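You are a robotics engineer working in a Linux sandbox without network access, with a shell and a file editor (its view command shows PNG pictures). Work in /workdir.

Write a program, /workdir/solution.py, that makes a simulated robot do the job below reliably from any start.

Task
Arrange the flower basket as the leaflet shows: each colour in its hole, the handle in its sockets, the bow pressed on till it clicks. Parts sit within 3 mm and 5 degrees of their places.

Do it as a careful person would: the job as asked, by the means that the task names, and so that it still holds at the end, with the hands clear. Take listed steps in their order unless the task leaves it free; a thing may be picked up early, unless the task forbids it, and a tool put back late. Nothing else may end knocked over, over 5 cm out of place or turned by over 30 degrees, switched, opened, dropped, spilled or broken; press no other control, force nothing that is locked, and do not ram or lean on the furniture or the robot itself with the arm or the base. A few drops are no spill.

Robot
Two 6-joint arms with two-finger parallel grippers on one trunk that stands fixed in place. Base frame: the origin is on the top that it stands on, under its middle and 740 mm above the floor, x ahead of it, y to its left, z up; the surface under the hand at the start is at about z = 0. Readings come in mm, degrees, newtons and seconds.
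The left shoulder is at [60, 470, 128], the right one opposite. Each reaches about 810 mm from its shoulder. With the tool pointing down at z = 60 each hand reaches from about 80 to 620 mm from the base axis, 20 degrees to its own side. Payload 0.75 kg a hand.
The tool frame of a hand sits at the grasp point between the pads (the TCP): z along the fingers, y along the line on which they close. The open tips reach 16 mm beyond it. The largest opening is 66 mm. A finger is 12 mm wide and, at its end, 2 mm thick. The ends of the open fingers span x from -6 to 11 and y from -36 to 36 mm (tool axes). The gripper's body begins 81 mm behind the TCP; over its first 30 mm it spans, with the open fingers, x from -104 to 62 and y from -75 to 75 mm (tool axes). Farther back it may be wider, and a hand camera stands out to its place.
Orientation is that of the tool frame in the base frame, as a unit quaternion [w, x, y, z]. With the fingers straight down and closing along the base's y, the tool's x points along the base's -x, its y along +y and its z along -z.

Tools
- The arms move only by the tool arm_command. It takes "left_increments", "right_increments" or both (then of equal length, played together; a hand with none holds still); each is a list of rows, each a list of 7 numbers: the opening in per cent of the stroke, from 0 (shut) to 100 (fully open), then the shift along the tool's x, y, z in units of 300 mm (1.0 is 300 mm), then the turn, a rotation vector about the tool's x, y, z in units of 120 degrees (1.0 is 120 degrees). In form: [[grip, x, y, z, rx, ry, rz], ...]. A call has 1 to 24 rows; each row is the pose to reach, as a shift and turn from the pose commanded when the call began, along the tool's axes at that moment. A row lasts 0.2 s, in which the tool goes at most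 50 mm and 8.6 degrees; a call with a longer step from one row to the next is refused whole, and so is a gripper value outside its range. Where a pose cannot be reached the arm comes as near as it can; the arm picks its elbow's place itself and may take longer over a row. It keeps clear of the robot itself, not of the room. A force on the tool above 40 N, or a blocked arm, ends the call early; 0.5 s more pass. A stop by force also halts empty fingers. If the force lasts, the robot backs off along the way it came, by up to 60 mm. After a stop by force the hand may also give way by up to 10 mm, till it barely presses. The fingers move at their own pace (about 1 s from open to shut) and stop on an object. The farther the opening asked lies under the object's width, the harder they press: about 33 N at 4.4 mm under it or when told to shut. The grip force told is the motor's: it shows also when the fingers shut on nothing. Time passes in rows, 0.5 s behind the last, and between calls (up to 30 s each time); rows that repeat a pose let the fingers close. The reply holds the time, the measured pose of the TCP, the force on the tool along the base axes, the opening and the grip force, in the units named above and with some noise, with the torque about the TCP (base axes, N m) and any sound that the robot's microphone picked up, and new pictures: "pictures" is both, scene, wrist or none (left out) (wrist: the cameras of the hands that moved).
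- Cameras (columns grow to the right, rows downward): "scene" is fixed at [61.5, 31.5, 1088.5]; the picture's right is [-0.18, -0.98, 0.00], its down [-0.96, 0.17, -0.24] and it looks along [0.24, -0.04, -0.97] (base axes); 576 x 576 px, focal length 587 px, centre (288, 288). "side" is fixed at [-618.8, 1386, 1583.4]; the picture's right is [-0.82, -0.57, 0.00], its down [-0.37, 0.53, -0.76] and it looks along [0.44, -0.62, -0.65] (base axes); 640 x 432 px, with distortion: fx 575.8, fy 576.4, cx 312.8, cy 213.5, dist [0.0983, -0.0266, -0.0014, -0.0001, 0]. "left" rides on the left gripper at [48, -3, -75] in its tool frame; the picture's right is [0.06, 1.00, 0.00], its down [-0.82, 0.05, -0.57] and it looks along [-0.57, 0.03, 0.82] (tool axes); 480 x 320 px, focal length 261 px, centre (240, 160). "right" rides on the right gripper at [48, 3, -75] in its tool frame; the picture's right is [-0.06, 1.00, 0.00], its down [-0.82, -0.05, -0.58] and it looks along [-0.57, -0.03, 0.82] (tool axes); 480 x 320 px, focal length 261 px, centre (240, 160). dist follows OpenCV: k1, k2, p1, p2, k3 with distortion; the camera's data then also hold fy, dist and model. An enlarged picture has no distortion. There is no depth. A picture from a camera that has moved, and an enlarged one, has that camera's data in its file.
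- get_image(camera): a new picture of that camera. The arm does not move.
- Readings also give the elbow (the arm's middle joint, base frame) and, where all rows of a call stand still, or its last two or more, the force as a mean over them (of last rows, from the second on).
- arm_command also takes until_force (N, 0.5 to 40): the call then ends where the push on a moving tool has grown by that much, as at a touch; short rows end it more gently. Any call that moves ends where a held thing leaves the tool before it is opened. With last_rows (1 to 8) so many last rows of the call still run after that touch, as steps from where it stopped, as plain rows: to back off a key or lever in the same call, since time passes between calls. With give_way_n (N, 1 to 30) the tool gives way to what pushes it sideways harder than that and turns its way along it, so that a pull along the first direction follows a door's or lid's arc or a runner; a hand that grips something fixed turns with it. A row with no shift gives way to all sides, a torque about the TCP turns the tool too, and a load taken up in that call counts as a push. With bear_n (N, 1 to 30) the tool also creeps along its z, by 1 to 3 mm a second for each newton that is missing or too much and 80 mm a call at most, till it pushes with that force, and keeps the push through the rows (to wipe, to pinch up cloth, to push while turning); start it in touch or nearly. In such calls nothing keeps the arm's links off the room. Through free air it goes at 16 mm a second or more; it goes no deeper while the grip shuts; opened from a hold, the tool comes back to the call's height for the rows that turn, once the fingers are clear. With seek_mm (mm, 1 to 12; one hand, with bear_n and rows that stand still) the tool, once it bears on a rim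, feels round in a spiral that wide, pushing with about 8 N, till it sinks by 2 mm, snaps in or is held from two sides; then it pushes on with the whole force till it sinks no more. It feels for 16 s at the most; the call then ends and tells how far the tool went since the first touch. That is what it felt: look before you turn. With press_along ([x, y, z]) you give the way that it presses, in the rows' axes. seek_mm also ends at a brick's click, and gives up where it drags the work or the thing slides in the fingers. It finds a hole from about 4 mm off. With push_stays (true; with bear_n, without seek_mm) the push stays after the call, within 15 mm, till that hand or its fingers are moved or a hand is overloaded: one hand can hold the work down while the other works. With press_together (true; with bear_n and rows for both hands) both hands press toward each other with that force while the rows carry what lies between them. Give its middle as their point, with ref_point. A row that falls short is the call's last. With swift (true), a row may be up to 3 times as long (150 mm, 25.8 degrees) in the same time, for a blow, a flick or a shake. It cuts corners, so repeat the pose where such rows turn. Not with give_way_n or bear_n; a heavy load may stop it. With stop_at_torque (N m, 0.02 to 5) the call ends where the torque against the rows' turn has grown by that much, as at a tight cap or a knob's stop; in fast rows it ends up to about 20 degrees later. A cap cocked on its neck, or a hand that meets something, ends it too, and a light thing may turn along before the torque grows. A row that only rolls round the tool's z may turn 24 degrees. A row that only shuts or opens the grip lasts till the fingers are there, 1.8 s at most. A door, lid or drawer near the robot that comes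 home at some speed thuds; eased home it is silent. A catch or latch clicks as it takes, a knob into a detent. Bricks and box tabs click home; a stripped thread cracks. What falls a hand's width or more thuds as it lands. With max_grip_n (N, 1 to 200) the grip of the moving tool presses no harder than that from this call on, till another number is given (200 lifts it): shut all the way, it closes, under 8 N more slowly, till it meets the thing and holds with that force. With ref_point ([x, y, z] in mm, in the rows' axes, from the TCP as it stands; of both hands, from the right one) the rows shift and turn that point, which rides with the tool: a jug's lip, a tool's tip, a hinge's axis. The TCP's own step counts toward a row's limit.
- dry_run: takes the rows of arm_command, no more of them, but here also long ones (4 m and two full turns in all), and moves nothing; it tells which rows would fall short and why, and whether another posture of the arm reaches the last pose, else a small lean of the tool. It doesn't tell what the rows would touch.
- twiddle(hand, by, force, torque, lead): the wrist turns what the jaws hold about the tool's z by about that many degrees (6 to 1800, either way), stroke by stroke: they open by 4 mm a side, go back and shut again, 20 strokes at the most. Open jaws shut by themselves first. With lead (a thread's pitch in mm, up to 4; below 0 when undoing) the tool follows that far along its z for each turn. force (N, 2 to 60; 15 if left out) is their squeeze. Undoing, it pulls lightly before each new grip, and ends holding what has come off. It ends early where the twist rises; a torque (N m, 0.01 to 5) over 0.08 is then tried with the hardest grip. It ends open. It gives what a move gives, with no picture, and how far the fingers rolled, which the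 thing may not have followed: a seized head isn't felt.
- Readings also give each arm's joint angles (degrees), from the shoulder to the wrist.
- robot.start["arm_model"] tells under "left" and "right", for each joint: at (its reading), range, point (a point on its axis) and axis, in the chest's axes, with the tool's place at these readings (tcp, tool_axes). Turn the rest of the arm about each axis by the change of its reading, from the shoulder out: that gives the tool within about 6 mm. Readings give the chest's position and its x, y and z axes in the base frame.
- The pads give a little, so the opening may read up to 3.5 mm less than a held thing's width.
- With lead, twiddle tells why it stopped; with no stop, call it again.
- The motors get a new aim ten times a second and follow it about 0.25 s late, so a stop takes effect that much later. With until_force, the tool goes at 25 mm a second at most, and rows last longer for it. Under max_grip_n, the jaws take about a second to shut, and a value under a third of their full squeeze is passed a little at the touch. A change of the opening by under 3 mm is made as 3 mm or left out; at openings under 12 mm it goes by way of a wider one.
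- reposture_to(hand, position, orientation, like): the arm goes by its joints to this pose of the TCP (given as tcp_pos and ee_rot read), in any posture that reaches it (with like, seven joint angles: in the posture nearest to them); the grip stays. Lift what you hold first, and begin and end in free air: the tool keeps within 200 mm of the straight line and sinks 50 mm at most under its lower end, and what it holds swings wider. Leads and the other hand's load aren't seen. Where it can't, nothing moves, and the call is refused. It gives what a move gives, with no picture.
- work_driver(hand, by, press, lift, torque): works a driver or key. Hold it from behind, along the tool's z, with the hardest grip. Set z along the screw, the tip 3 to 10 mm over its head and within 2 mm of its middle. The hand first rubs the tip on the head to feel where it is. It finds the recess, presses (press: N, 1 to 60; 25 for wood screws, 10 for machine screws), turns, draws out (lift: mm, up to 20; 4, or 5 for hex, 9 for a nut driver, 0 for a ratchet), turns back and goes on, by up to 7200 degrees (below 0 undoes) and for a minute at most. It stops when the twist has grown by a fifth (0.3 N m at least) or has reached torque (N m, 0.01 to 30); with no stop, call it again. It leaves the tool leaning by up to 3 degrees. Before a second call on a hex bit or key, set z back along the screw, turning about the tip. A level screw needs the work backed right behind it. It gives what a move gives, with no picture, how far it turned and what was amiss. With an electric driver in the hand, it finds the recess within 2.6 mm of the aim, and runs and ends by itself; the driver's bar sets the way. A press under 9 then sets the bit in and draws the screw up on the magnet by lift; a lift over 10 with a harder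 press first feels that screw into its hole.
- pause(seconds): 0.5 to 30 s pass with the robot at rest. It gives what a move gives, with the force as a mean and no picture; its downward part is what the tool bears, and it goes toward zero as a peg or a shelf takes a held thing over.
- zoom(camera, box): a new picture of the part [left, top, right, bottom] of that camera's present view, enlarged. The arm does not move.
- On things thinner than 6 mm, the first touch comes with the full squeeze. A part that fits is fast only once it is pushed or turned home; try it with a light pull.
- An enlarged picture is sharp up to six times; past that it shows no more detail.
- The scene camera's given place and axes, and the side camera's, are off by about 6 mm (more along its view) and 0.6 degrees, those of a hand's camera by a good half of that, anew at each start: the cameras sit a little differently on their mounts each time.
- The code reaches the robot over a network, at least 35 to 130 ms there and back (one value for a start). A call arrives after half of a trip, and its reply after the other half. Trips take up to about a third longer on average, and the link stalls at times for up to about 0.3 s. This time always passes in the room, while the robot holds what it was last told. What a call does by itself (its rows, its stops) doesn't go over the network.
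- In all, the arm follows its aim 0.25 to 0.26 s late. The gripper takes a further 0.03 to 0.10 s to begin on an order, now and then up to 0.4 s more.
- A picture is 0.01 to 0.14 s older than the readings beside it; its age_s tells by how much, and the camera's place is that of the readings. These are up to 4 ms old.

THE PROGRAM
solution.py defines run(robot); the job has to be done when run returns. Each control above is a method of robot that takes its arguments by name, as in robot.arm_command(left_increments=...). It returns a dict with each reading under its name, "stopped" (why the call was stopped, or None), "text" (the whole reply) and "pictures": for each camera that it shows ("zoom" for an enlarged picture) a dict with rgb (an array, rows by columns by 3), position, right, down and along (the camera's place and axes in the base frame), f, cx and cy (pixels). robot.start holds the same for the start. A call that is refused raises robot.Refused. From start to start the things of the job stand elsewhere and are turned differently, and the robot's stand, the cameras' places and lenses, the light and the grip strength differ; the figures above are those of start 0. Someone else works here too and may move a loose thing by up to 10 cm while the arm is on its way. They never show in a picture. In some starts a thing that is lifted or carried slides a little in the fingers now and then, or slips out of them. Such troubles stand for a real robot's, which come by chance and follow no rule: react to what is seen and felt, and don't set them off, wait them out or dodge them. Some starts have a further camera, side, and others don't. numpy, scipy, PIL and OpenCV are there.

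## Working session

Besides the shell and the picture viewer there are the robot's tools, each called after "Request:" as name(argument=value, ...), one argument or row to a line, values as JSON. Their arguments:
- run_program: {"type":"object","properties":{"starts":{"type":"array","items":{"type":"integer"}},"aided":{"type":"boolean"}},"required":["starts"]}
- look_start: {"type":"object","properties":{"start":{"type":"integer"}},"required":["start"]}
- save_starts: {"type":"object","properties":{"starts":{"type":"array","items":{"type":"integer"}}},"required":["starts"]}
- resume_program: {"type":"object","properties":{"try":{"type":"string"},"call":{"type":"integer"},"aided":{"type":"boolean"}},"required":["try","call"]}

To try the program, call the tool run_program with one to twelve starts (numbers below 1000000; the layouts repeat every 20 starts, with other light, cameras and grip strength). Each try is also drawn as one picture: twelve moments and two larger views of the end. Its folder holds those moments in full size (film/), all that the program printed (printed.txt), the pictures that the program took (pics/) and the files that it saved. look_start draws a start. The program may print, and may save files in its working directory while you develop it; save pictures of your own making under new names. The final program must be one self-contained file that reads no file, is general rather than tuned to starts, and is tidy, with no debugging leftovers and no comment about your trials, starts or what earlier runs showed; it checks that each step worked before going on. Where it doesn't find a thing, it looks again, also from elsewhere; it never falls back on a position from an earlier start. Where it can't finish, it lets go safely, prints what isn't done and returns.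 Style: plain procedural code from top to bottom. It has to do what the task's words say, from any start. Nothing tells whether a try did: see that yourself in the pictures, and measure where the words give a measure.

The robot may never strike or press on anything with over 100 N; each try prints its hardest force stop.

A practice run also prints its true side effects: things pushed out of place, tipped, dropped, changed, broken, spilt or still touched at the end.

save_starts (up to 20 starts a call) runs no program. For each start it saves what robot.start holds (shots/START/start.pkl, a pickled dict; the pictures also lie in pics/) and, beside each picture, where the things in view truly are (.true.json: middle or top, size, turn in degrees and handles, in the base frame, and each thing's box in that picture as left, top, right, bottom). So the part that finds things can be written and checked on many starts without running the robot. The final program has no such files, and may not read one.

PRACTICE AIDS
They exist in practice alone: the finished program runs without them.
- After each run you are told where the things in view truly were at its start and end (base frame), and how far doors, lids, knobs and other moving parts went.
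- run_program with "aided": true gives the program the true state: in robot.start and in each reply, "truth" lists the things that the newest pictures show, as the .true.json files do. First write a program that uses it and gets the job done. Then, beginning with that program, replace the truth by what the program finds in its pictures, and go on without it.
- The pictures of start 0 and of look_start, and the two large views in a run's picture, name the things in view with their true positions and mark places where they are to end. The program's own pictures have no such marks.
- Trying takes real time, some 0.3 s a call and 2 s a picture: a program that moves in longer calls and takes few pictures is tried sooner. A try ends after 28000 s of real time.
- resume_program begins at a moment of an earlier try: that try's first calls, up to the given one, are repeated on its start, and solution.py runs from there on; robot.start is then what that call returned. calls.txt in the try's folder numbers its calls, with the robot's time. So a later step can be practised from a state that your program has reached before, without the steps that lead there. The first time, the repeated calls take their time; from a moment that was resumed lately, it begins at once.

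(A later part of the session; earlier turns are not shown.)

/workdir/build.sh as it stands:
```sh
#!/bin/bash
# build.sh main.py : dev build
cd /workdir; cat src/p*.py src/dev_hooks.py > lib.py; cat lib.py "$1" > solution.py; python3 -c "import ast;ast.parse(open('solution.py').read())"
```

```bash
cd /workdir && sed -n 150,240p src/p2_shapes.py; cat src/p4_seeing.py
```

```text
def placed(solids, p, R):
    return [(p + R @ middle, R @ axes, half, radius) for middle, axes, half, radius in solids]


def as_spheres(solids):
    spheres = []
    for middle, R, half, radius in solids:
        steps = [np.linspace(-h, h, int(np.ceil(2 * h / (16 if half.min() > 10 else 9))) + 1) for h in half]
        spheres += [[*(middle + R @ point), radius] for point in itertools.product(*steps)]
    return np.array(spheres)


def where(name):
    """The pose of a thing, held or not."""
    for arm in ARMS:
        if ARM[arm]['load'] and ARM[arm]['load'][0] == name:
            p, R = pose(arm)
            return p + R @ ARM[arm]['load'][1], R @ ARM[arm]['load'][2]
    return THING[name]['p'], THING[name]['R']


# ---------------------------------------------------------------- keeping clear

def arm_spheres(arm, q, opening, load=None):
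    """Middles and radii of spheres that cover the arm, and what it holds, at each of the joint readings."""
    fingers = finger_points(opening).reshape(-1, 3)
    spheres = [np.column_stack([fingers, 0 * fingers[:, 0]]), GRIPPER_BODY]
    if load:
        spheres.append(as_spheres(placed(SHAPE[load[0]]['solids'], load[1], load[2])))
    spheres = np.vstack(spheres)
    p, R, P, A = true_chain(arm, np.atleast_2d(q))
    shoulder, elbow, wrist = P[:, 0], P[:, 2], P[:, 3]
    knee = elbow - 0.04 * (elbow - shoulder) - 0.19 * np.cross(A[:, 1], elbow - shoulder)
    links = [knee + t * (shoulder - knee) for t in (0, 0.15, 0.3)] + [elbow + t * (wrist - elbow) for t in np.arange(0, 0.9, 0.14)]
    middles = np.concatenate([p[:, None] + spheres[:, :3] @ np.swapaxes(R, 1, 2), np.stack(links, 1)], 1)
    return middles, np.r_[spheres[:, 3], np.full(len(links), 42.0)]


def arm_solids(arm, q=None, extra=0.0):
    p, R, P, _ = true_chain(arm, ARM[arm]['q'] if q is None else q)
    hand = [box([-5, 0, -90], [28, 72, 13], radius=5), rod([-80, 0, -116], [-90, 0, -112], 30), rod([-80, 0, -120], [48, 0, -86], 15),
            rod([0, 0, -120], [0, 0, -200], 42)]
    for y in (ARM[arm]['width'] / 2, -ARM[arm]['width'] / 2):
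        out = np.sign(y)
        hand += [rod([3, y + out, 13], [2, y + 5 * out, -2], 4.5), rod([2, y + 6 * out, -6], [0, y + 12 * out, -25], 10),
                 box([0, y + 18 * out, -52], [16, 1, 16], radius=11)]
    solids = placed(hand, p, R) + [rod(P[0], P[2], 40), rod(P[2], P[3], 38)]
    return [(middle, axes, half, radius + extra) for middle, axes, half, radius in solids]


def obstacles(but=()):
    """The solids of the fixtures and of all things, without the floor and the arms."""
    solids = RACKS + WALLS + [rod(STATE['pole'], STATE['pole'] + 1000 * Z, 28), rod(STATE['pole'], STATE['pole'] + 30 * Z, 58)]
    for arm in ARMS:
        foot = ARM[arm]['base'][0] * [1, 1, 0]
        solids += [rod(foot, foot + 100 * Z, 112), box(foot, [70, 70, 0], radius=80)]
    for name in THING:
        if name not in but:
            solids += placed(SHAPE[name]['solids'], *where(name))
    return solids


def clearance(middles, radii, solids, enough=30.0):
    """The least gap between each set of spheres and the solids, if it is under enough."""
    gaps = np.full(len(middles), enough)
    if not len(middles):
        return gaps
    radii = np.broadcast_to(radii, middles.shape[1:2])
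    low, high = middles.min(0) - radii[:, None], middles.max(0) + radii[:, None]
    for middle, R, half, radius in solids:
        size = abs(R) @ half + radius + enough
        near = np.all((high > middle - size) & (low < middle + size), 1)
        if near.any():
            beyond = abs((middles[:, near] - middle) @ R) - half
            gap = np.sqrt((np.maximum(beyond, 0) ** 2).sum(-1)) + np.minimum(beyond.max(-1), 0) - radii[near]
            gaps = np.minimum(gaps, gap.min(1) - radius)
    return gaps


def in_sight(eyes, points, solids):
    """The gap that each line from an eye to a point leaves to the solids; its last few millimetres do not count."""
    eyes, points = np.broadcast_arrays(np.atleast_2d(eyes), np.atleast_2d(points))
    steps = 3 + np.arange(1, 44) ** 1.55
    way = unit(eyes - points)[:, None] * np.minimum(steps, norm(eyes - points)[:, None] - 25)[..., None]
    return clearance(points[:, None] + way, 0.0, solids, 10.0)

# ---------------------------------------------------------------- seeing the parts

# Each colour as a direction in the plane of tints, its spread in degrees and its least strength.
COLOURS = {'red': (-21, 6, 0.6), 'yellow': (21, 4, 0.6), 'blue': (163, 11, 0.25), 'pink': (-50, 12, 0.09),
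           'purple': (-114, 11, 0.2), 'green': (73, 10, 0.25), 'orange': (8, 4, 0.9), 'stem': (73, 10, 0.22),
           'block': (108, 11, 0.17), 'liner': (39, 9, 0.25), 'handle': (12, 7, 0.22), 'bow': (-32, 7, 0.4)}


def colour_image(cam, colour):
    """The picture, with a fourth channel that tells how much each pixel is of this colour."""
    images = cam.setdefault('images', {})
    if colour not in images:
        smooth = cv2.GaussianBlur(cam['rgb'].astype(np.float32), (0, 0), 0.8)
        tint = tints(smooth) - STATE['neutral'][cam['name']]
        light = smooth.max(-1)
        if colour == 'white':
            share = np.exp(-(tint[..., 0] / 0.17) ** 2 - (tint[..., 1] / 0.07) ** 2) * np.clip(light / 60 - 1, 0, 1)
        else:
            hue, spread, least = COLOURS[colour]
            along, across = np.moveaxis(tint @ about(2, hue)[:2, :2], -1, 0)
            width = np.hypot(0.045, along * np.radians(spread))
            share = np.exp(-(across / width) ** 4 / 16) * np.clip(2 * along / least - 1, 0, 1) * np.clip(light / 14 - 1, 0, 1)
        images[colour] = np.dstack([smooth + 0.5, 255 * share * (finger_mask(cam) == 0)]).astype(np.uint8)
    return images[colour]


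def colours_at(cam, colour, uv):
    return sample(colour_image(cam, colour), uv) * np.float32([1, 1, 1, 1 / 255])


def silhouette(points, eye):
    """Where outline points appear from the eye, their outward normals, and which of them count."""
    points = np.asarray(points)
    sight = unit(points[:, :3] - eye[..., None, :])
    across = np.cross(points[:, 3:6], sight)
    normals = unit(across)
    facing, crease = (normals * points[:, 7:]).sum(-1), norm(points[:, 7:]) > 1.0001
    normals *= np.where(crease & (facing < 0), -1, 1)[..., None]
    counts = np.where(crease, abs(facing) >= 1, facing >= 0.6 * norm(np.cross(sight, points[:, 7:])))
    return points[:, :3] + points[:, 6:7] * normals, normals, counts & (norm(across) > 0.12)


def edge_strength(inside, just_inside, just_outside, outside):
    return inside[..., 3] * (1 - 0.7 * outside[..., 3]) * norm(just_inside[..., :3] - just_outside[..., :3])


def behind_head(points, eye):
    sight = unit(eye[..., None, :] - points)
    return norm(points + sight * np.maximum(-(points * sight).sum(-1, keepdims=True), 0)) < 10.5


def match(name, views, p, R, width=2.0, parts=2):
    """How well the pictures show the thing, or the first parts of its outline, at each of these poses: from 0 to 1."""
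    if len(p) > 3000:
        return np.r_[match(name, views, p[:3000], R[:3000], width, parts), match(name, views, p[3000:], R[3000:], width, parts)]
    scores = []
    for colour, _, points in SHAPE[name]['outline'][:parts]:
        found, sought = np.zeros(len(p)), np.zeros(len(p))
        for cam in views:
            some = in_picture(cam, project(cam, p), -60) | (name not in HOLES and len(views) < 4)
            if not some.any():
                continue
            eyes = np.einsum('nij,ni->nj', R[some], cam['p'] - p[some])
            P, N, counts = silhouette(points, eyes)
            uv = project(cam, p[some, None] + np.stack([P - width * N, P + width * N]) @ np.swapaxes(R[some], 1, 2))
            inside, outside = colours_at(cam, colour, uv)
            counts &= in_picture(cam, uv[0]) & (sample(finger_mask(cam), uv[0]) == 0)
            if colour == 'stem':
                sunk = (R[some, 2, 2:] > 0.95) & (p[some, 2:] + P[..., 2] < 38 + 25 * (abs(p[some, 1:2]) < 100))
                counts &= ~behind_head(P, eyes) & ~sunk
            found[some] += (np.minimum(edge_strength(inside, inside, outside, outside) / 30, 1) * counts).sum(1)
            sought[some] += counts.sum(1)
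        scores.append(found / (sought + 0.3 * min(len(points), 50)) + 0.02)
    return scores[0] ** 0.65 * scores[-1] ** 0.35


def edge_offsets(cam, colour, P, N, reach):
    """How far along its normal each outline point finds an edge of this colour, and how surely."""
    pixel = np.median(norm(P - cam['p'])) / cam['f']
    step = max(pixel / 2, reach / 16)
    near, far = max(1, round(1.2 * pixel / step)), max(2, round(max(2.2 * pixel, 0.7) / step))
    count = int(np.ceil(max(reach, 1.5 * pixel) / step)) + 1
    offsets = np.arange(-count - far, count + far + 1) * step
    profile = colours_at(cam, colour, project(cam, P[:, None] + offsets[:, None] * N[:, None]))
    parts = [profile[:, far + k:len(offsets) - far + k] for k in (-far, -near, near, far)]
    offsets = offsets[far:-far]
    strength = edge_strength(*parts)
    contrast = norm(parts[1][..., :3] - parts[2][..., :3])
    peaks = (contrast[:, 1:-1] >= contrast[:, :-2]) & (contrast[:, 1:-1] >= contrast[:, 2:])
    best = 1 + (strength[:, 1:-1] * peaks * np.exp(-(offsets[1:-1] / (count * step)) ** 2)).argmax(1)
    each = np.arange(len(P))
    a, b, c = contrast[each, best - 1], contrast[each, best], contrast[each, best + 1]
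    shift = np.clip((c - a) / np.maximum(2 * (2 * b - a - c), 1e-3), -0.5, 0.5)
    return offsets[best] + shift * step, np.minimum(strength[each, best] / 10, 1) * peaks[each, best - 1], pixel


def unhidden(name, cam, p, R):
    """The outline's parts, with only the points that this camera can see."""
    solids = obstacles(but=[name]) + [solid for arm in ARMS if arm != cam['name'] for solid in arm_solids(arm, cam['arms'][arm])]
    if name == 'basket':
        solids += placed(SHAPE[name]['solids'][:-1], p, R)
    if name == 'handle':
        solids += [(middle, axes, half, radius - 1.2) for middle, axes, half, radius in placed(SHAPE[name]['solids'], p, R)]
    parts = []
    for colour, rough, points in SHAPE[name]['outline']:
        P, _, counts = silhouette(points, (cam['p'] - p) @ R)
        if colour == 'stem':
            counts &= ~behind_head(P, (cam['p'] - p) @ R)
        P = p + P @ R.T
        uv = project(cam, P)
        seen = counts & in_picture(cam, uv, 3) & (sample(finger_mask(cam), uv) == 0)
        seen[seen] = in_sight(cam['p'], P[seen], solids) > 0
        parts.append((colour, rough, np.asarray(points)[seen]))
    return parts


def fit_outline(name, views, p, R, doubt, reaches=(3, 2, 1.2, 0.8, 0.8), axes=np.eye(3), start=None):
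    """Fits a thing, thought to be at this pose give or take doubt (mm, degrees), to its edges in the views.

    In each view the outline may be a little swollen or shrunk, and the camera a little out of place.
    Returns the pose, the share of its outline that each view confirms, and the pose's covariance.
    """
    both = np.kron(np.eye(2), axes)
    prior = both @ np.diag(1 / np.r_[doubt[:3], np.radians(doubt[3:])] ** 2) @ both.T
    p0, R0 = p, R
    p, R = start or (p, R)
    outlines = [unhidden(name, cam, p, R) for cam in views]
    swell = np.zeros((len(views), 2))
    for reach in reaches:
        H, g, shares = prior.copy(), prior @ np.r_[p0 - p, np.radians(turn_of(R0 @ R.T))], []
        for i, cam in enumerate(views):
            M, found = np.zeros((7, 7)), []
            for k, (colour, rough, points) in enumerate(outlines[i]):
                if len(points):
                    P, N, _ = silhouette(points, (cam['p'] - p) @ R)
                    P, N = P @ R.T, N @ R.T
                    offset, sure, pixel = edge_offsets(cam, colour, p + P + swell[i, k] * N, N, reach + 1.5 * rough)
                    error = np.hypot(0.4 * pixel, rough)
                    weight = sure / (1 + (offset / (1.5 * error + 0.7 * max(reach - 0.8, 0.2))) ** 2) ** 2 / (1.5 * error) ** 2
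                    rows = np.column_stack([N, np.cross(P, N), offset + swell[i, k], np.ones(len(P))])
                    S = rows.T * weight @ rows
                    swell[i, k] = np.clip(S[7, 6] / (S[7, 7] + 1 / 0.3 ** 2), -0.7, 0.7)
                    M += S[:7, :7] - np.outer(S[7, :7], S[7, :7]) / (S[7, 7] + 1 / 0.3 ** 2)
                    found += list(sure * (abs(offset) < 2 * error + 0.4))
            M -= M[:, :3] @ np.linalg.solve(M[:3, :3] + np.eye(3) / cam.get('doubt', 0.4) ** 2, M[:3])
            H, g = H + M[:6, :6], g + M[:6, 6]
            shares.append(np.sum(found) / max(len(found), 12))
        step = np.linalg.solve(H, g)
        p, R = p + step[:3], turn(np.degrees(step[3:])) @ R
    return p, R, np.array(shares), np.linalg.inv(H)


def floor_height(p):
    return BOARD_Z * np.all(abs(p[..., :2]) < BOARD_HALF, -1)


def spots_of(cam, colour, height, size):
    """Places, this high above the floor, round which the picture shows a patch of the colour."""
    xs, ys = np.arange(-380, 300, 3.0), np.arange(-540, 540, 3.0)
    P = np.stack([*np.meshgrid(xs, ys, indexing='ij'), np.zeros((len(xs), len(ys)))], -1)
    P[..., 2] = floor_height(P) + height
    uv = project(cam, P)
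    share = colours_at(cam, colour, uv)[..., 3] * in_picture(cam, uv)
    kernel = disk(size / 3).astype(np.float32)
    share = cv2.filter2D(share.astype(np.float32), -1, kernel / kernel.sum())
    P = P[(share > 0.35) & (share > 0.85 * cv2.dilate(share, disk(9)))]
    return P[clearance(P[:, None], 0.0, placed(SHAPE['leaflet']['solids'], *where('leaflet')), 5.0) > 0] if 'leaflet' in THING else P


def leading(scores, p, count, apart, each):
    """The best few of each of the best groups of places."""
    scores, chosen = scores.copy(), []
    for _ in range(count):
        if len(scores) and scores.max() > 0.1:
            alike = np.nonzero(norm(p - p[scores.argmax()]) < apart)[0]
            chosen += list(alike[np.argsort(-scores[alike])[:each]])
            scores[alike] = 0
    return np.array(chosen, int)


def crossed(places, turns):
    return np.repeat(places, len(turns), 0), np.tile(turns, (len(places), 1, 1))


def fitted(name):
    return name in THING and THING[name]['fitted']


def hole_mouths():
    block = [THING['block']['p'] + THING['block']['R'] @ [x, y, 0] for x, y in HOLES.values() if fitted('block')]
    return np.array(RACK_HOLES + block)


def likelihood(name, p, R):
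    """How likely a loose thing is to rest in each of these poses."""
    if name not in HOLES:
        return np.ones(len(p))
    tips = p - STEM[name] * R[..., 2]
    in_hole = (norm((tips + HOLE_DEPTH * R[..., 2])[:, None] - hole_mouths()).min(1) < 4) & (R[:, 2, 2] > 0.99)
    stems = p[:, None] - np.array([0.4, 0.6, 0.8, 0.97])[:, None] * STEM[name] * R[:, None, :, 2]
    solids = FLOOR + obstacles(but=[name])
    head, stem = clearance(p[:, None], 11.0, solids, 8.0), clearance(stems, 2.5, solids, 8.0)
    lying = np.exp(-((p[:, 2] - floor_height(p) - 11) / 3) ** 2 - ((tips[:, 2] - floor_height(tips) - 2.5) / 3.5) ** 2)
    leaning = np.exp(-(head / np.where(head < 0, 7, 12)) ** 2 - (stem / np.where(stem < 0, 7, 12)) ** 2)
    return np.where(in_hole, 1.0, 0.3 + 0.45 * leaning + 0.25 * lying * (np.minimum(head, stem) > -4))


def flower_guesses(name, views, first):
    """Poses in the holes, and with the head wherever the pictures show a ball of its colour."""
    heads = [np.zeros((0, 3))]
    for cam in views[:first]:
        spots = spots_of(cam, name, 11, 13)
        spots = spots[leading(match(name, [cam], *crossed(spots, np.eye(3)[None]), 2.5, 1), spots, 12 if name == 'white' else 4, 8, 2)]
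        sight = (cam['p'] - spots) / (cam['p'] - spots)[:, 2:]
        heads += [spots + rise * sight for rise in range(0, 130, 6)]
    heads = np.vstack(heads)
    scores = match(name, views, *crossed(heads, np.eye(3)[None]), 2.5, 1) * (1 + 0.15 * (heads[:, 2] < 19))
    ways = np.array(ball([0, 0, 0], 0, 900))[:, 3:6]
    lying = crossed(heads[leading(scores, heads, 8 if name == 'white' else 5, 9, 1)], tool_axes(ways, [0.6, 0.64, 0.48]))
    standing = crossed(hole_mouths() + (STEM[name] - HOLE_DEPTH) * Z, np.eye(3)[None])
    return np.vstack([lying[0], standing[0]]), np.vstack([lying[1], standing[1]])


def guesses(name, views, first):
    """Poses in which a thing may be. The first of the views suggest them."""
    if name in HOLES:
        return flower_guesses(name, views, first)
    if name == 'leaflet':
        places = np.array([[x, y, 0.0] for x in range(140, 240, 3) for y in range(-180, 181, 4)])
        return crossed(places, about(2, np.arange(-6, 6.1, 1.5)))
    if name == 'handle':
        R = about(1, np.arange(-9, 9.1, 0.5))
        return STAND + LEG * R[..., 2], R
    colour, height, size = {'block': ('block', 36, 44), 'basket': ('liner', LINER_Z - BOARD_Z, 56), 'bow': ('bow', 8, 7)}[name]
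    if name == 'block' and fitted(name):
        height += LINER_Z - BOARD_Z - BLOCK_RISE + 1
    found = []
    for cam in views[:first]:
        spots = spots_of(cam, colour, height, size) - 8 * Z * (name == 'bow')
        p, R = crossed(spots[::len(spots) // 800 + 1], about(2, np.arange(-90, 90, 4.0)))
        best = leading(match(name, [cam], p, R), p, 4, 15, 8)
        found.append((p[best], R[best]))
    return np.vstack([p for p, _ in found]), np.vstack([R for _, R in found])


def looseness(name):
    """How far, in millimetres and degrees, a thing that rests may lie from a guess."""
    kinds = {'leaflet': [3, 3, 0.1, 0.1, 0.1, 1], 'handle': [3, 1, 1, 0.5, 1.5, 0.5], 'basket': [3, 3, 0.1, 0.1, 0.1, 2],
             'block': [3, 3, 0.7, 1, 1, 3], 'bow': [3, 3, 2, 6, 6, 5]}
    return np.array(kinds.get(name, [2.5, 2.5, 2, 6, 6, 6]))


def climb(name, views, p, R, loose, prior, spreads=(0.8, 0.6, 0.4, 0.25)):
    """Betters the best of these poses by random steps. Returns the best score and its pose."""
    random = np.random.default_rng(0)
    scores = match(name, views, p, R, 2.5) * prior(p, R)
    for spread in spreads:
        top = np.repeat(np.r_[np.argsort(-scores)[:5], leading(scores, p, 4, 12, 1)], 50)
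        jitter = random.normal(0, spread, (len(top), 6)) * loose * (np.arange(len(top)) % 50 > 0)[:, None]
        p, R = p[top] + jitter[:, :3], turn(jitter[:, 3:]) @ R[top]
        scores = match(name, views, p, R, 1.4 + min(spread, 1.1)) * prior(p, R)
    k = scores.argmax()
    return scores[k], p[k], R[k]


def best_guess(name, views, first=None):
    """How well the pictures show a loose thing at best, and at which pose."""
    p, R = guesses(name, views, first)
    known = [where(name)] if name in THING else []
    for place, axes in known + ([goal_of(name)] if fitted(ANCHOR.get(name)) else []):
        p, R = np.vstack([p, place]), np.vstack([R, axes[None]])
    if not len(p):
        return 0.0, None, None
    return climb(name, views, p, R, looseness(name), lambda p, R: likelihood(name, p, R))


def confirmed(name, views, p, R, if_hidden=True):
    """True if the pictures show the thing at this pose. A flower in its hole may lean to any side."""
    views = [cam for cam in views if sum(len(points) for _, _, points in unhidden(name, cam, p, R)) >= 15]
    leans = name in HOLES and fitted(name)
    doubt, reaches = ([2.5, 2.5, 0.5, 2, 2, 0.5], (4, 2.5, 1.5, 1)) if leans else ([1, 1, 0.5, 0.5, 0.5, 0.5], (1.5, 1, 1))
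    return fit_outline(name, views, p, R, doubt, reaches)[2].max() > (0.35 if leans else 0.6) if views else if_hidden


def on_anchor(cam, name):
    """The camera, shifted across its view till the thing stands where it is known to be."""
    p, R = where(name)
    seen, _, share, spread = fit_outline(name, [dict(cam, doubt=0.05)], p, R, [0.5, 0.5, 0.1, 0.01, 0.01, 0.01], (1.3, 1, 0.8, 0.8), cam['R'])
    if share[0] < 0.6 or norm(p - seen) > 1.5:
        return dict(cam, doubt=0.6)
    moved = dict(cam, p=cam['p'] + p - seen, doubt=np.clip(1.5 * np.sqrt(np.trace(spread[:3, :3])), 0.2, 0.6))
    return dict(moved, tool=(cam['tool'][0] + p - seen, cam['tool'][1])) if 'tool' in cam else moved


def extent(name, p, R):
    """Points that span a thing."""
    spheres = as_spheres(SHAPE[name]['solids'])
    points = p + np.vstack([spheres[:, :3] + spheres[:, 3:] * way for way in (X, Y, Z, -X, -Y, -Z)]) @ R.T
    return points[ConvexHull(points).vertices]
```

```bash
cd /workdir && ./build.sh main.py && tail -20 solution.py && grep -n "draw_up" solution.py
```

```text
    r = _send(arm, aims, **o)
    with open('moves.pkl', 'ab') as f: pickle.dump(dict(arm=arm, n=DEV['n'], a0=a0, q0=q0, aims=np.array(aims), q=ARM[arm]['q'].copy(), force=ARM[arm]['force'], torque=np.array(DEV['last'][arm + '_wrist_torque']), tag=DEV.get('tag', '')), f)
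    return r


def run(robot):
    start_arms(robot)
    try:
        clear_the_view()
        calibrate_scene()
        pictures = []
        for arm in ARMS:
            pictures += calibrate_arm(arm)
            sweep(arm, [park_joints(arm)])
        look_round(pictures)
        arrange()
    except (Trouble, robot.Refused) as trouble:
        print('Stopped:', trouble)
        withdraw()
    print('Not done: ' + ', '.join(undone()) if undone() else 'The basket is arranged.')
1655:def draw_up(arm, rise):
2013:        draw_up(arm, RISE[name] - 6 - miss_of(name)[:, 2].min())
2066:            if not draw_up(arm, max(way_back[0][2] - pose(arm)[0][2], 0)):
```

Request:
run_program(
  starts=[32,33,34,35,36,37,38,39,40,43,45,46],
)

```text
start 32: the simulator could not run this start; take another

start 33: the simulator could not run this start; take another

start 34: the simulator could not run this start; take another

start 35: the simulator could not run this start; take another

start 36: the program did not end by itself; ended at 82 s after 91 calls; force stops 0; side effects: none; picture: runs/028_start36/film.png
truly, at the start (base frame, mm): stem block middle [278.0, 133.0, 24.0], turned 98.0 degrees; red bud bunch middle [304.0, 316.0, 14.0], turned -65.0 degrees; yellow bud bunch middle [454.0, -425.0, 13.0], turned 145.0 degrees; blue bud bunch middle [464.0, -307.0, 14.0], turned 153.0 degrees; pink bud bunch middle [334.0, -176.0, 14.0], turned -87.0 degrees; white bud bunch middle [421.0, 175.0, 61.0], turned -90.0 degrees; purple bud bunch middle [421.0, -320.0, 61.0], turned -90.0 degrees; green bud bunch middle [419.0, 284.0, 61.0], turned -90.0 degrees; orange bud bunch middle [421.0, -210.0, 61.0], turned -90.0 degrees; basket handle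 middle [310.0, -295.0, 97.0], turned -90.0 degrees; ribbon bow middle [237.0, -321.0, 14.0], turned 149.0 degrees
truly, at the end (base frame, mm): stem block middle [278.0, 133.0, 24.0], turned 98.0 degrees; red bud bunch middle [304.0, 316.0, 14.0], turned -65.0 degrees; yellow bud bunch middle [454.0, -425.0, 13.0], turned 145.0 degrees; blue bud bunch middle [464.0, -307.0, 14.0], turned 153.0 degrees; pink bud bunch middle [334.0, -176.0, 14.0], turned -87.0 degrees; white bud bunch middle [421.0, 175.0, 61.0], turned -90.0 degrees; purple bud bunch middle [421.0, -320.0, 61.0], turned -90.0 degrees; green bud bunch middle [419.0, 284.0, 61.0], turned -90.0 degrees; orange bud bunch middle [421.0, -210.0, 61.0], turned -90.0 degrees; basket handle middle [310.0, -295.0, 97.0], turned -90.0 degrees; ribbon bow middle [237.0, -321.0, 14.0], turned 149.0 degrees; folded teal t-shirt middle [240.0, 870.0, 31.0], turned -89.0 degrees

start 37: the simulator could not run this start; take another

start 38: the simulator could not run this start; take another

start 39: the simulator could not run this start; take another

start 40: the simulator could not run this start; take another

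start 43: the program ran to its end; ended at 1969 s after 1272 calls; force stops 0; side effects: none; picture: runs/028_start43/film.png
truly, at the start (base frame, mm): stem block middle [292.0, 291.0, 24.0], turned 4.0 degrees; red bud bunch middle [499.0, 228.0, 12.0], turned -118.0 degrees; yellow bud bunch middle [345.0, -400.0, 12.0], turned 148.0 degrees; blue bud bunch middle [345.0, -328.0, 14.0], turned -179.0 degrees; pink bud bunch middle [435.0, 118.0, 14.0], turned -105.0 degrees; white bud bunch middle [421.0, 225.0, 61.0], turned -90.0 degrees; purple bud bunch middle [421.0, -270.0, 61.0], turned -90.0 degrees; green bud bunch middle [419.0, 334.0, 61.0], turned -90.0 degrees; orange bud bunch middle [421.0, -160.0, 61.0], turned -90.0 degrees; basket handle middle [310.0, -245.0, 97.0], turned -90.0 degrees; ribbon bow middle [260.0, -204.0, 14.0], turned -163.0 degrees; cane flower basket middle [345.0, 5.0, 32.0], turned -90.0 degrees; grey parts board middle [345.0, 5.0, 19.0], turned -90.0 degrees; basket leaflet middle [614.0, -103.0, 133.0], turned -89.0 degrees
truly, at the end (base frame, mm): stem block middle [346.0, 6.0, 46.0], turned -90.0 degrees; red bud bunch middle [329.0, 53.0, 73.0], turned 76.0 degrees; yellow bud bunch middle [330.0, 21.0, 73.0], turned -124.0 degrees; blue bud bunch middle [330.0, -10.0, 73.0], turned -155.0 degrees; pink bud bunch middle [330.0, -42.0, 73.0], turned -16.0 degrees; white bud bunch middle [361.0, 55.0, 87.0], turned -122.0 degrees; purple bud bunch middle [361.0, 20.0, 87.0], turned 12.0 degrees; green bud bunch middle [363.0, -11.0, 87.0], turned 145.0 degrees; orange bud bunch middle [362.0, -44.0, 87.0], turned -124.0 degrees; basket handle middle [345.0, 5.0, 113.0], turned -90.0 degrees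; ribbon bow middle [345.0, 5.0, 198.0], turned -90.0 degrees
The basket is arranged.

start 45: the simulator could not run this start; take another

start 46: the simulator could not run this start; take another
```

```bash
cd /workdir; ls runs | grep 028; for r in runs/028_*; do echo "== $r"; ls $r | head -20 | tr '\n' ' '; echo; tail -5 $r/printed.txt; done; tail -5 runs/028_start36/calls.txt | cut -c1-200; tail -5 runs/028_start36/log.txt; free -m; df -h . | tail -1; ps aux --sort=-rss | head -5 | cut -c1-200
```

```text
028_start32
028_start33
028_start34
028_start35
028_start36
028_start37
028_start38
028_start39
028_start40
028_start43
028_start45
028_start46
== runs/028_start32
cams log.txt moves.pkl pics printed.txt solution.py 
== runs/028_start33
cams log.txt moves.pkl pics printed.txt solution.py 
== runs/028_start34
cams log.txt moves.pkl pics printed.txt solution.py 
== runs/028_start35
cams log.txt moves.pkl pics printed.txt solution.py 
== runs/028_start36
calls.txt cams film film.png log.txt moves.pkl pics printed.txt solution.py 
== runs/028_start37
cams log.txt moves.pkl pics printed.txt solution.py 
== runs/028_start38
cams log.txt moves.pkl pics printed.txt solution.py 
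== runs/028_start39
cams log.txt moves.pkl pics printed.txt solution.py 
== runs/028_start40
cams log.txt moves.pkl pics printed.txt solution.py 
== runs/028_start43
calls.txt cams ck_block.pkl ck_block_in.pkl ck_block_over.pkl ck_blue.pkl ck_blue_in.pkl ck_blue_over.pkl ck_bow.pkl ck_bow_in.pkl ck_bow_over.pkl ck_green.pkl ck_green_in.pkl ck_green_over.pkl ck_handle.pkl ck_handle_in.pkl ck_handle_over.pkl ck_orange.pkl ck_orange_in.pkl ck_orange_over.pkl 
The basket is arranged.
== runs/028_start45
cams log.txt moves.pkl pics printed.txt solution.py 
== runs/028_start46
cams log.txt moves.pkl pics printed.txt solution.py 
87 82.1 s zoom
88 82.2 s zoom
89 82.2 s zoom
90 82.3 s zoom
91 82.4 s zoom
[91 81s] missing purple False
[91 81s] find purple 0.78 [  75.54 -274.52  100.2 ] [-0.01  0.02  1.  ]
[91 81s] missing green False
[91 81s] find green 0.76 [ 73.08 327.92  99.2 ] [-0.04 -0.04  1.  ]
[91 81s] missing orange False
               total        used        free      shared  buff/cache   available
Mem:            3984         395        3257          13         585        3589
Swap:              0           0           0
/dev/vda        252G   21G   61G  26% /
USER       PID %CPU %MEM    VSZ   RSS TTY      STAT START   TIME COMMAND
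root         1  0.4  0.3  66240 14160 ?        S<Ll Jan01   5:14 /process_api --firecracker-init --addr 0.0.0.0:2024 --max-ws-buffer-size 32768 --block-local-connections --log-vsock-port 5002 --contro
agent    17291  0.0  0.1   7112  4224 ?        R    03:08   0:00 ps aux --sort=-rss
agent    17293  0.0  0.0   7696  3364 ?        S    03:08   0:00 cut -c1-200
```

```bash
cd /workdir && ./lg 028_start43 'TROUBLE|CHECKPOINT [a-z]+[0-9]* |plan|lay|STOPPED|missing|text' 170 | tail -n +14
```

```text
[157 177s] missing green True
[157 177s] CHECKPOINT block real 888s
[165 195s] plan block -3.36 left [ 3. -0.  2.] [ 0. -0. -1.] True
[230 288s] missing white True
[272 374s] CHECKPOINT red real 1146s
[276 382s] plan red -11.31 left [2.5 0.  8. ] [ 0.98 -0.   -0.17] False
[293 410s] lay red -8.2 [-45. 230.  20.]
[305 432s] plan red -5.43 left [2.5 0.  8. ] [-0.71 -0.   -0.71] True
[367 517s] missing white True
[409 600s] CHECKPOINT yellow real 1468s
[413 612s] plan yellow -12.16 right [2.5 0.  8. ] [ 1. -0. -0.] False
[430 640s] lay yellow -7.47 [-115. -130.   18.]
[444 672s] plan yellow -4.65 right [2.5 0.  8. ] [-0.57 -0.   -0.82] True
[504 760s] missing white True
[546 848s] CHECKPOINT blue real 1814s
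[551 859s] plan blue -20.57 right [36.48 -0.   19.4 ] [ 0.98 -0.    0.17] False
[567 896s] lay blue -9.36 [-115. -290.   20.]
[579 916s] plan blue -5.47 right [2.5 0.  8. ] [-0.71 -0.   -0.71] True
[650 1031s] missing white True
[692 1115s] CHECKPOINT pink real 2176s
[697 1127s] plan pink -13.71 left [2.5 0.  8. ] [ 1. -0. -0.] False
[712 1154s] lay pink -7.42 [-80. 180.  18.]
[725 1178s] plan pink -4.41 left [2.5 0.  8. ] [-0.57 -0.   -0.82] True
[787 1267s] missing white True
[829 1350s] CHECKPOINT white real 2496s
[833 1358s] plan white -2.26 left [2.5 0.  8. ] [-0.26 -0.   -0.97] True
[899 1446s] CHECKPOINT purple real 2659s
[903 1454s] plan purple -4.33 right [2.5 0.  8. ] [-0.42 -0.   -0.91] True
[966 1542s] CHECKPOINT green real 2807s
[970 1550s] plan green -3.44 left [2.5 0.  8. ] [-0.26 -0.   -0.97] True
[1037 1644s] CHECKPOINT orange real 2963s
[1041 1652s] plan orange -2.29 right [2.5 0.  8. ] [-0.26 -0.   -0.97] True
[1119 1755s] CHECKPOINT handle real 3152s
[1123 1764s] plan handle -3.33 right [3. 0. 9.] [-0.5  -0.   -0.87] True
[1207 1870s] CHECKPOINT bow real 3356s
[1211 1878s] plan bow -3.74 right [ 7.5   0.   18.29] [-0.5  -0.   -0.87] True
[1256 1942s] text: heard: snap
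```

```bash
cd /workdir && for r in runs/028_*; do echo "$r $(tail -1 $r/log.txt | cut -c1-80) $(stat -c %y $r/log.txt | cut -c12-19) first: $(stat -c %y $r/solution.py | cut -c12-19)"; done; dmesg 2>/dev/null | tail -5; cat /sys/fs/cgroup/memory.events 2>/dev/null; cat src/p3_camera.py | sed -n 1,140p
```

```text
runs/028_start32 [103 91s] find bow 0.78 [-187.75 -172.34    0.47] [ 0.01 -0.06  1.  ] 02:19:29 first: 02:06:19
runs/028_start33 [79 84s] missing orange False 02:19:18 first: 02:06:36
runs/028_start34 [112 85s] missing white False 02:13:21 first: 02:06:34
runs/028_start35 [88 86s] missing green False 02:19:07 first: 02:06:19
runs/028_start36 [91 81s] missing orange False 02:10:53 first: 02:06:01
runs/028_start37 [94 90s] missing green False 02:13:16 first: 02:06:00
runs/028_start38 [76 82s] missing handle False 02:18:54 first: 02:06:17
runs/028_start39 [106 84s] missing orange False 02:18:59 first: 02:06:00
runs/028_start40 [112 89s] missing white False 02:13:23 first: 02:06:36
runs/028_start43 [1265 1961s] travel right 16 1 03:05:03 first: 02:06:19
runs/028_start45 [85 83s] missing bow False 02:13:29 first: 02:06:01
runs/028_start46 [91 92s] missing white False 02:13:15 first: 02:06:35
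# ---------------------------------------------------------------- cameras

def camera(picture):
    u, _, v = np.linalg.svd(np.column_stack([picture['right'], picture['down'], picture['along']]))
    return {'p': np.array(picture['position'], float), 'R': u @ v, 'f': float(picture['f']),
            'c': np.array([picture['cx'], picture['cy']], float) - 0.5, 'rgb': np.asarray(picture['rgb'])}


def project(cam, points):
    local = (np.asarray(points, float) - cam['p']) @ cam['R']
    return cam['c'] + cam['f'] * local[..., :2] / np.maximum(local[..., 2:], 1e-3)


def rays(cam, uv):
    d = (np.asarray(uv, float) - cam['c']) / cam['f']
    return np.concatenate([d, np.ones_like(d[..., :1])], -1) @ cam['R'].T


def on_level(cam, uv, z):
    d = rays(cam, uv)
    return cam['p'] + d * ((z - cam['p'][2]) / np.minimum(d[..., 2:], -1e-3))


def pixel_grid(cam):
    rows, columns = cam['rgb'].shape[:2]
    return np.stack(np.meshgrid(np.arange(columns), np.arange(rows)), -1).astype(float)


def in_picture(cam, uv, margin=1):
    return np.all((uv >= margin) & (uv <= np.array(cam['rgb'].shape[1::-1]) - 1 - margin), -1)


def sample(image, uv):
    flat = np.asarray(uv, np.float32).reshape(-1, 2)
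    count = len(flat)
    flat = np.vstack([flat, np.zeros((-count % 512, 2), np.float32)]).reshape(-1, 512, 2)
    values = cv2.remap(image, flat, None, cv2.INTER_LINEAR, borderMode=cv2.BORDER_REPLICATE)
    return values.reshape((-1,) + image.shape[2:])[:count].reshape(np.shape(uv)[:-1] + image.shape[2:])


def disk(size):
    return cv2.getStructuringElement(cv2.MORPH_ELLIPSE, (int(size) | 1, int(size) | 1))


def hand_camera(arm, q=None):
    """The true pose of a hand's camera, with its lens and no picture."""
    state = ARM[arm]
    q = state['q'] if q is None else q
    p, R = true_chain(arm, q)[:2]
    e = state['error']
    return {'p': p + R @ (state['mount'][0] + e[6:9]), 'R': R @ turn(e[9:12]) @ state['mount'][1],
            'f': state['lens'][0], 'c': state['lens'][1], 'name': arm, 'tool': (p, R), 'width': state['width'], 'q': q}


def placed_camera(name):
    return STATE['scene'] if name == 'scene' else hand_camera(name)


def with_picture(name, picture):
    seen = camera(picture)
    return dict(placed_camera(name), f=seen['f'], c=seen['c'], rgb=seen['rgb'], images={},
                arms={arm: ARM[arm]['q'] for arm in ARMS})


def finger_mask(cam, margin=1.2):
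    """The pixels that a hand's own fingers may hide."""
    images = cam.setdefault('images', {})
    if margin not in images:
        images[margin] = mask = np.zeros(cam['rgb'].shape[:2], np.uint8)
        for points in finger_points(cam['width']) if cam['name'] != 'scene' else []:
            uv = project(cam, cam['tool'][0] + points[points[:, 2] > -50] @ cam['tool'][1].T)
            hull = cv2.convexHull(np.clip(uv, -9000, 9000).astype(np.int32))
            cv2.fillConvexPoly(mask, hull, 1)
            cv2.polylines(mask, [hull], True, 1, int(2 * margin * cam['f'] / 100) + 1)
    return images[margin]


def look(name):
    return with_picture(name, call('get_image', camera=name)['pictures'][name])


def zoom(name, frame):
    return with_picture(name, call('zoom', camera=name, box=np.round(frame).astype(int).tolist())['pictures']['zoom'])


def look_closely(name, points, margin=10.0):
    """An enlarged picture that holds the points, with a margin in millimetres."""
    cam = placed_camera(name)
    size = 2 * cam['c'] + 1
    points = np.reshape(points, (-1, 3))
    uv = project(cam, points) + 0.5
    pad = (margin * cam['f'] / np.maximum((points - cam['p']) @ cam['R'][:, 2], 20))[:, None]
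    low, high = np.clip((uv - pad).min(0), 0, size), np.clip((uv + pad).max(0), 0, size)
    half = size / 2 * np.clip(((high - low) / size).max(), 1 / 6, 1)
    middle = np.clip((low + high) / 2, half, size - half)
    return zoom(name, np.r_[middle - half, middle + half])


# ---------------------------------------------------------------- calibration by the board's grid

def tints(rgb):
    """Warmth and greenness of each pixel, whatever its brightness."""
    r, g, b = np.moveaxis(np.log(np.asarray(rgb, np.float32) + 4), -1, 0)
    return np.stack([r - b, g - (r + b) / 2], -1)


def grid_points(cam, margin=30):
    """Pixels on the thin bright lines of the board, and their weights."""
    ground = on_level(cam, pixel_grid(cam), BOARD_Z)
    distance = norm(ground - cam['p'])
    inside = (abs(ground[..., 0]) < 135 + margin) & (abs(ground[..., 1]) < 385 + margin)
    inside &= 20 * cam['f'] * (cam['p'][2] - BOARD_Z) / distance ** 2 > 7
    if inside.sum() < 2000:
        return np.zeros((0, 2)), np.zeros(0)
    width = cam['f'] / np.median(distance[inside]) * 0.5
    size = int(2 * np.ceil(1.5 + width) + 1)
    smooth = cv2.medianBlur(cam['rgb'], size + 2)
    light = np.log(smooth.astype(np.float32).mean(-1) + 4)
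    tint = tints(smooth)
    grey = (tint[..., 0] < 0.3) & (tint[..., 0] > -0.65) & (abs(tint[..., 1]) < 0.14) & (light > 3.6) & (light < 5.4)
    usable = inside & (cv2.erode(grey.astype(np.uint8), disk(5)) > 0) & (finger_mask(cam, 6) == 0)
    usable &= cv2.morphologyEx(light, cv2.MORPH_GRADIENT, disk(size + 2)) < 0.16
    if usable.sum() < 1000:
        return np.zeros((0, 2)), np.zeros(0)
    ridge = cv2.GaussianBlur(np.log(cam['rgb'].astype(np.float32).mean(-1) + 4) - light, (0, 0), max(0.6, width / 2))
    ridge -= 0.5 * cv2.blur(ridge, (2 * size + 1, 2 * size + 1))
    noise = 1.48 * np.median(abs(ridge[usable] - np.median(ridge[usable])))
    v, u = np.nonzero(usable & (ridge > max(0.02, 2.8 * noise)))
    keep = slice(None, None, len(u) // 6000 + 1)
    return np.column_stack([u, v])[keep].astype(float), np.minimum(ridge[v, u], 0.12)[keep]


def grid_fit(cam, uv, weight, widths=(3, 2, 1.5, 1, 0.7, 0.7, 0.7)):
    """Moves a camera till the points lie on grid lines. Returns it, its information and a score."""
    p, R = cam['p'], cam['R']
    local = rays(dict(cam, R=np.eye(3)), uv)
    damping = np.diag([1 / 25] * 3 + [1 / np.radians(2) ** 2] * 3)
    each = np.arange(len(uv))
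    for width in widths:
        d = local @ R.T
```

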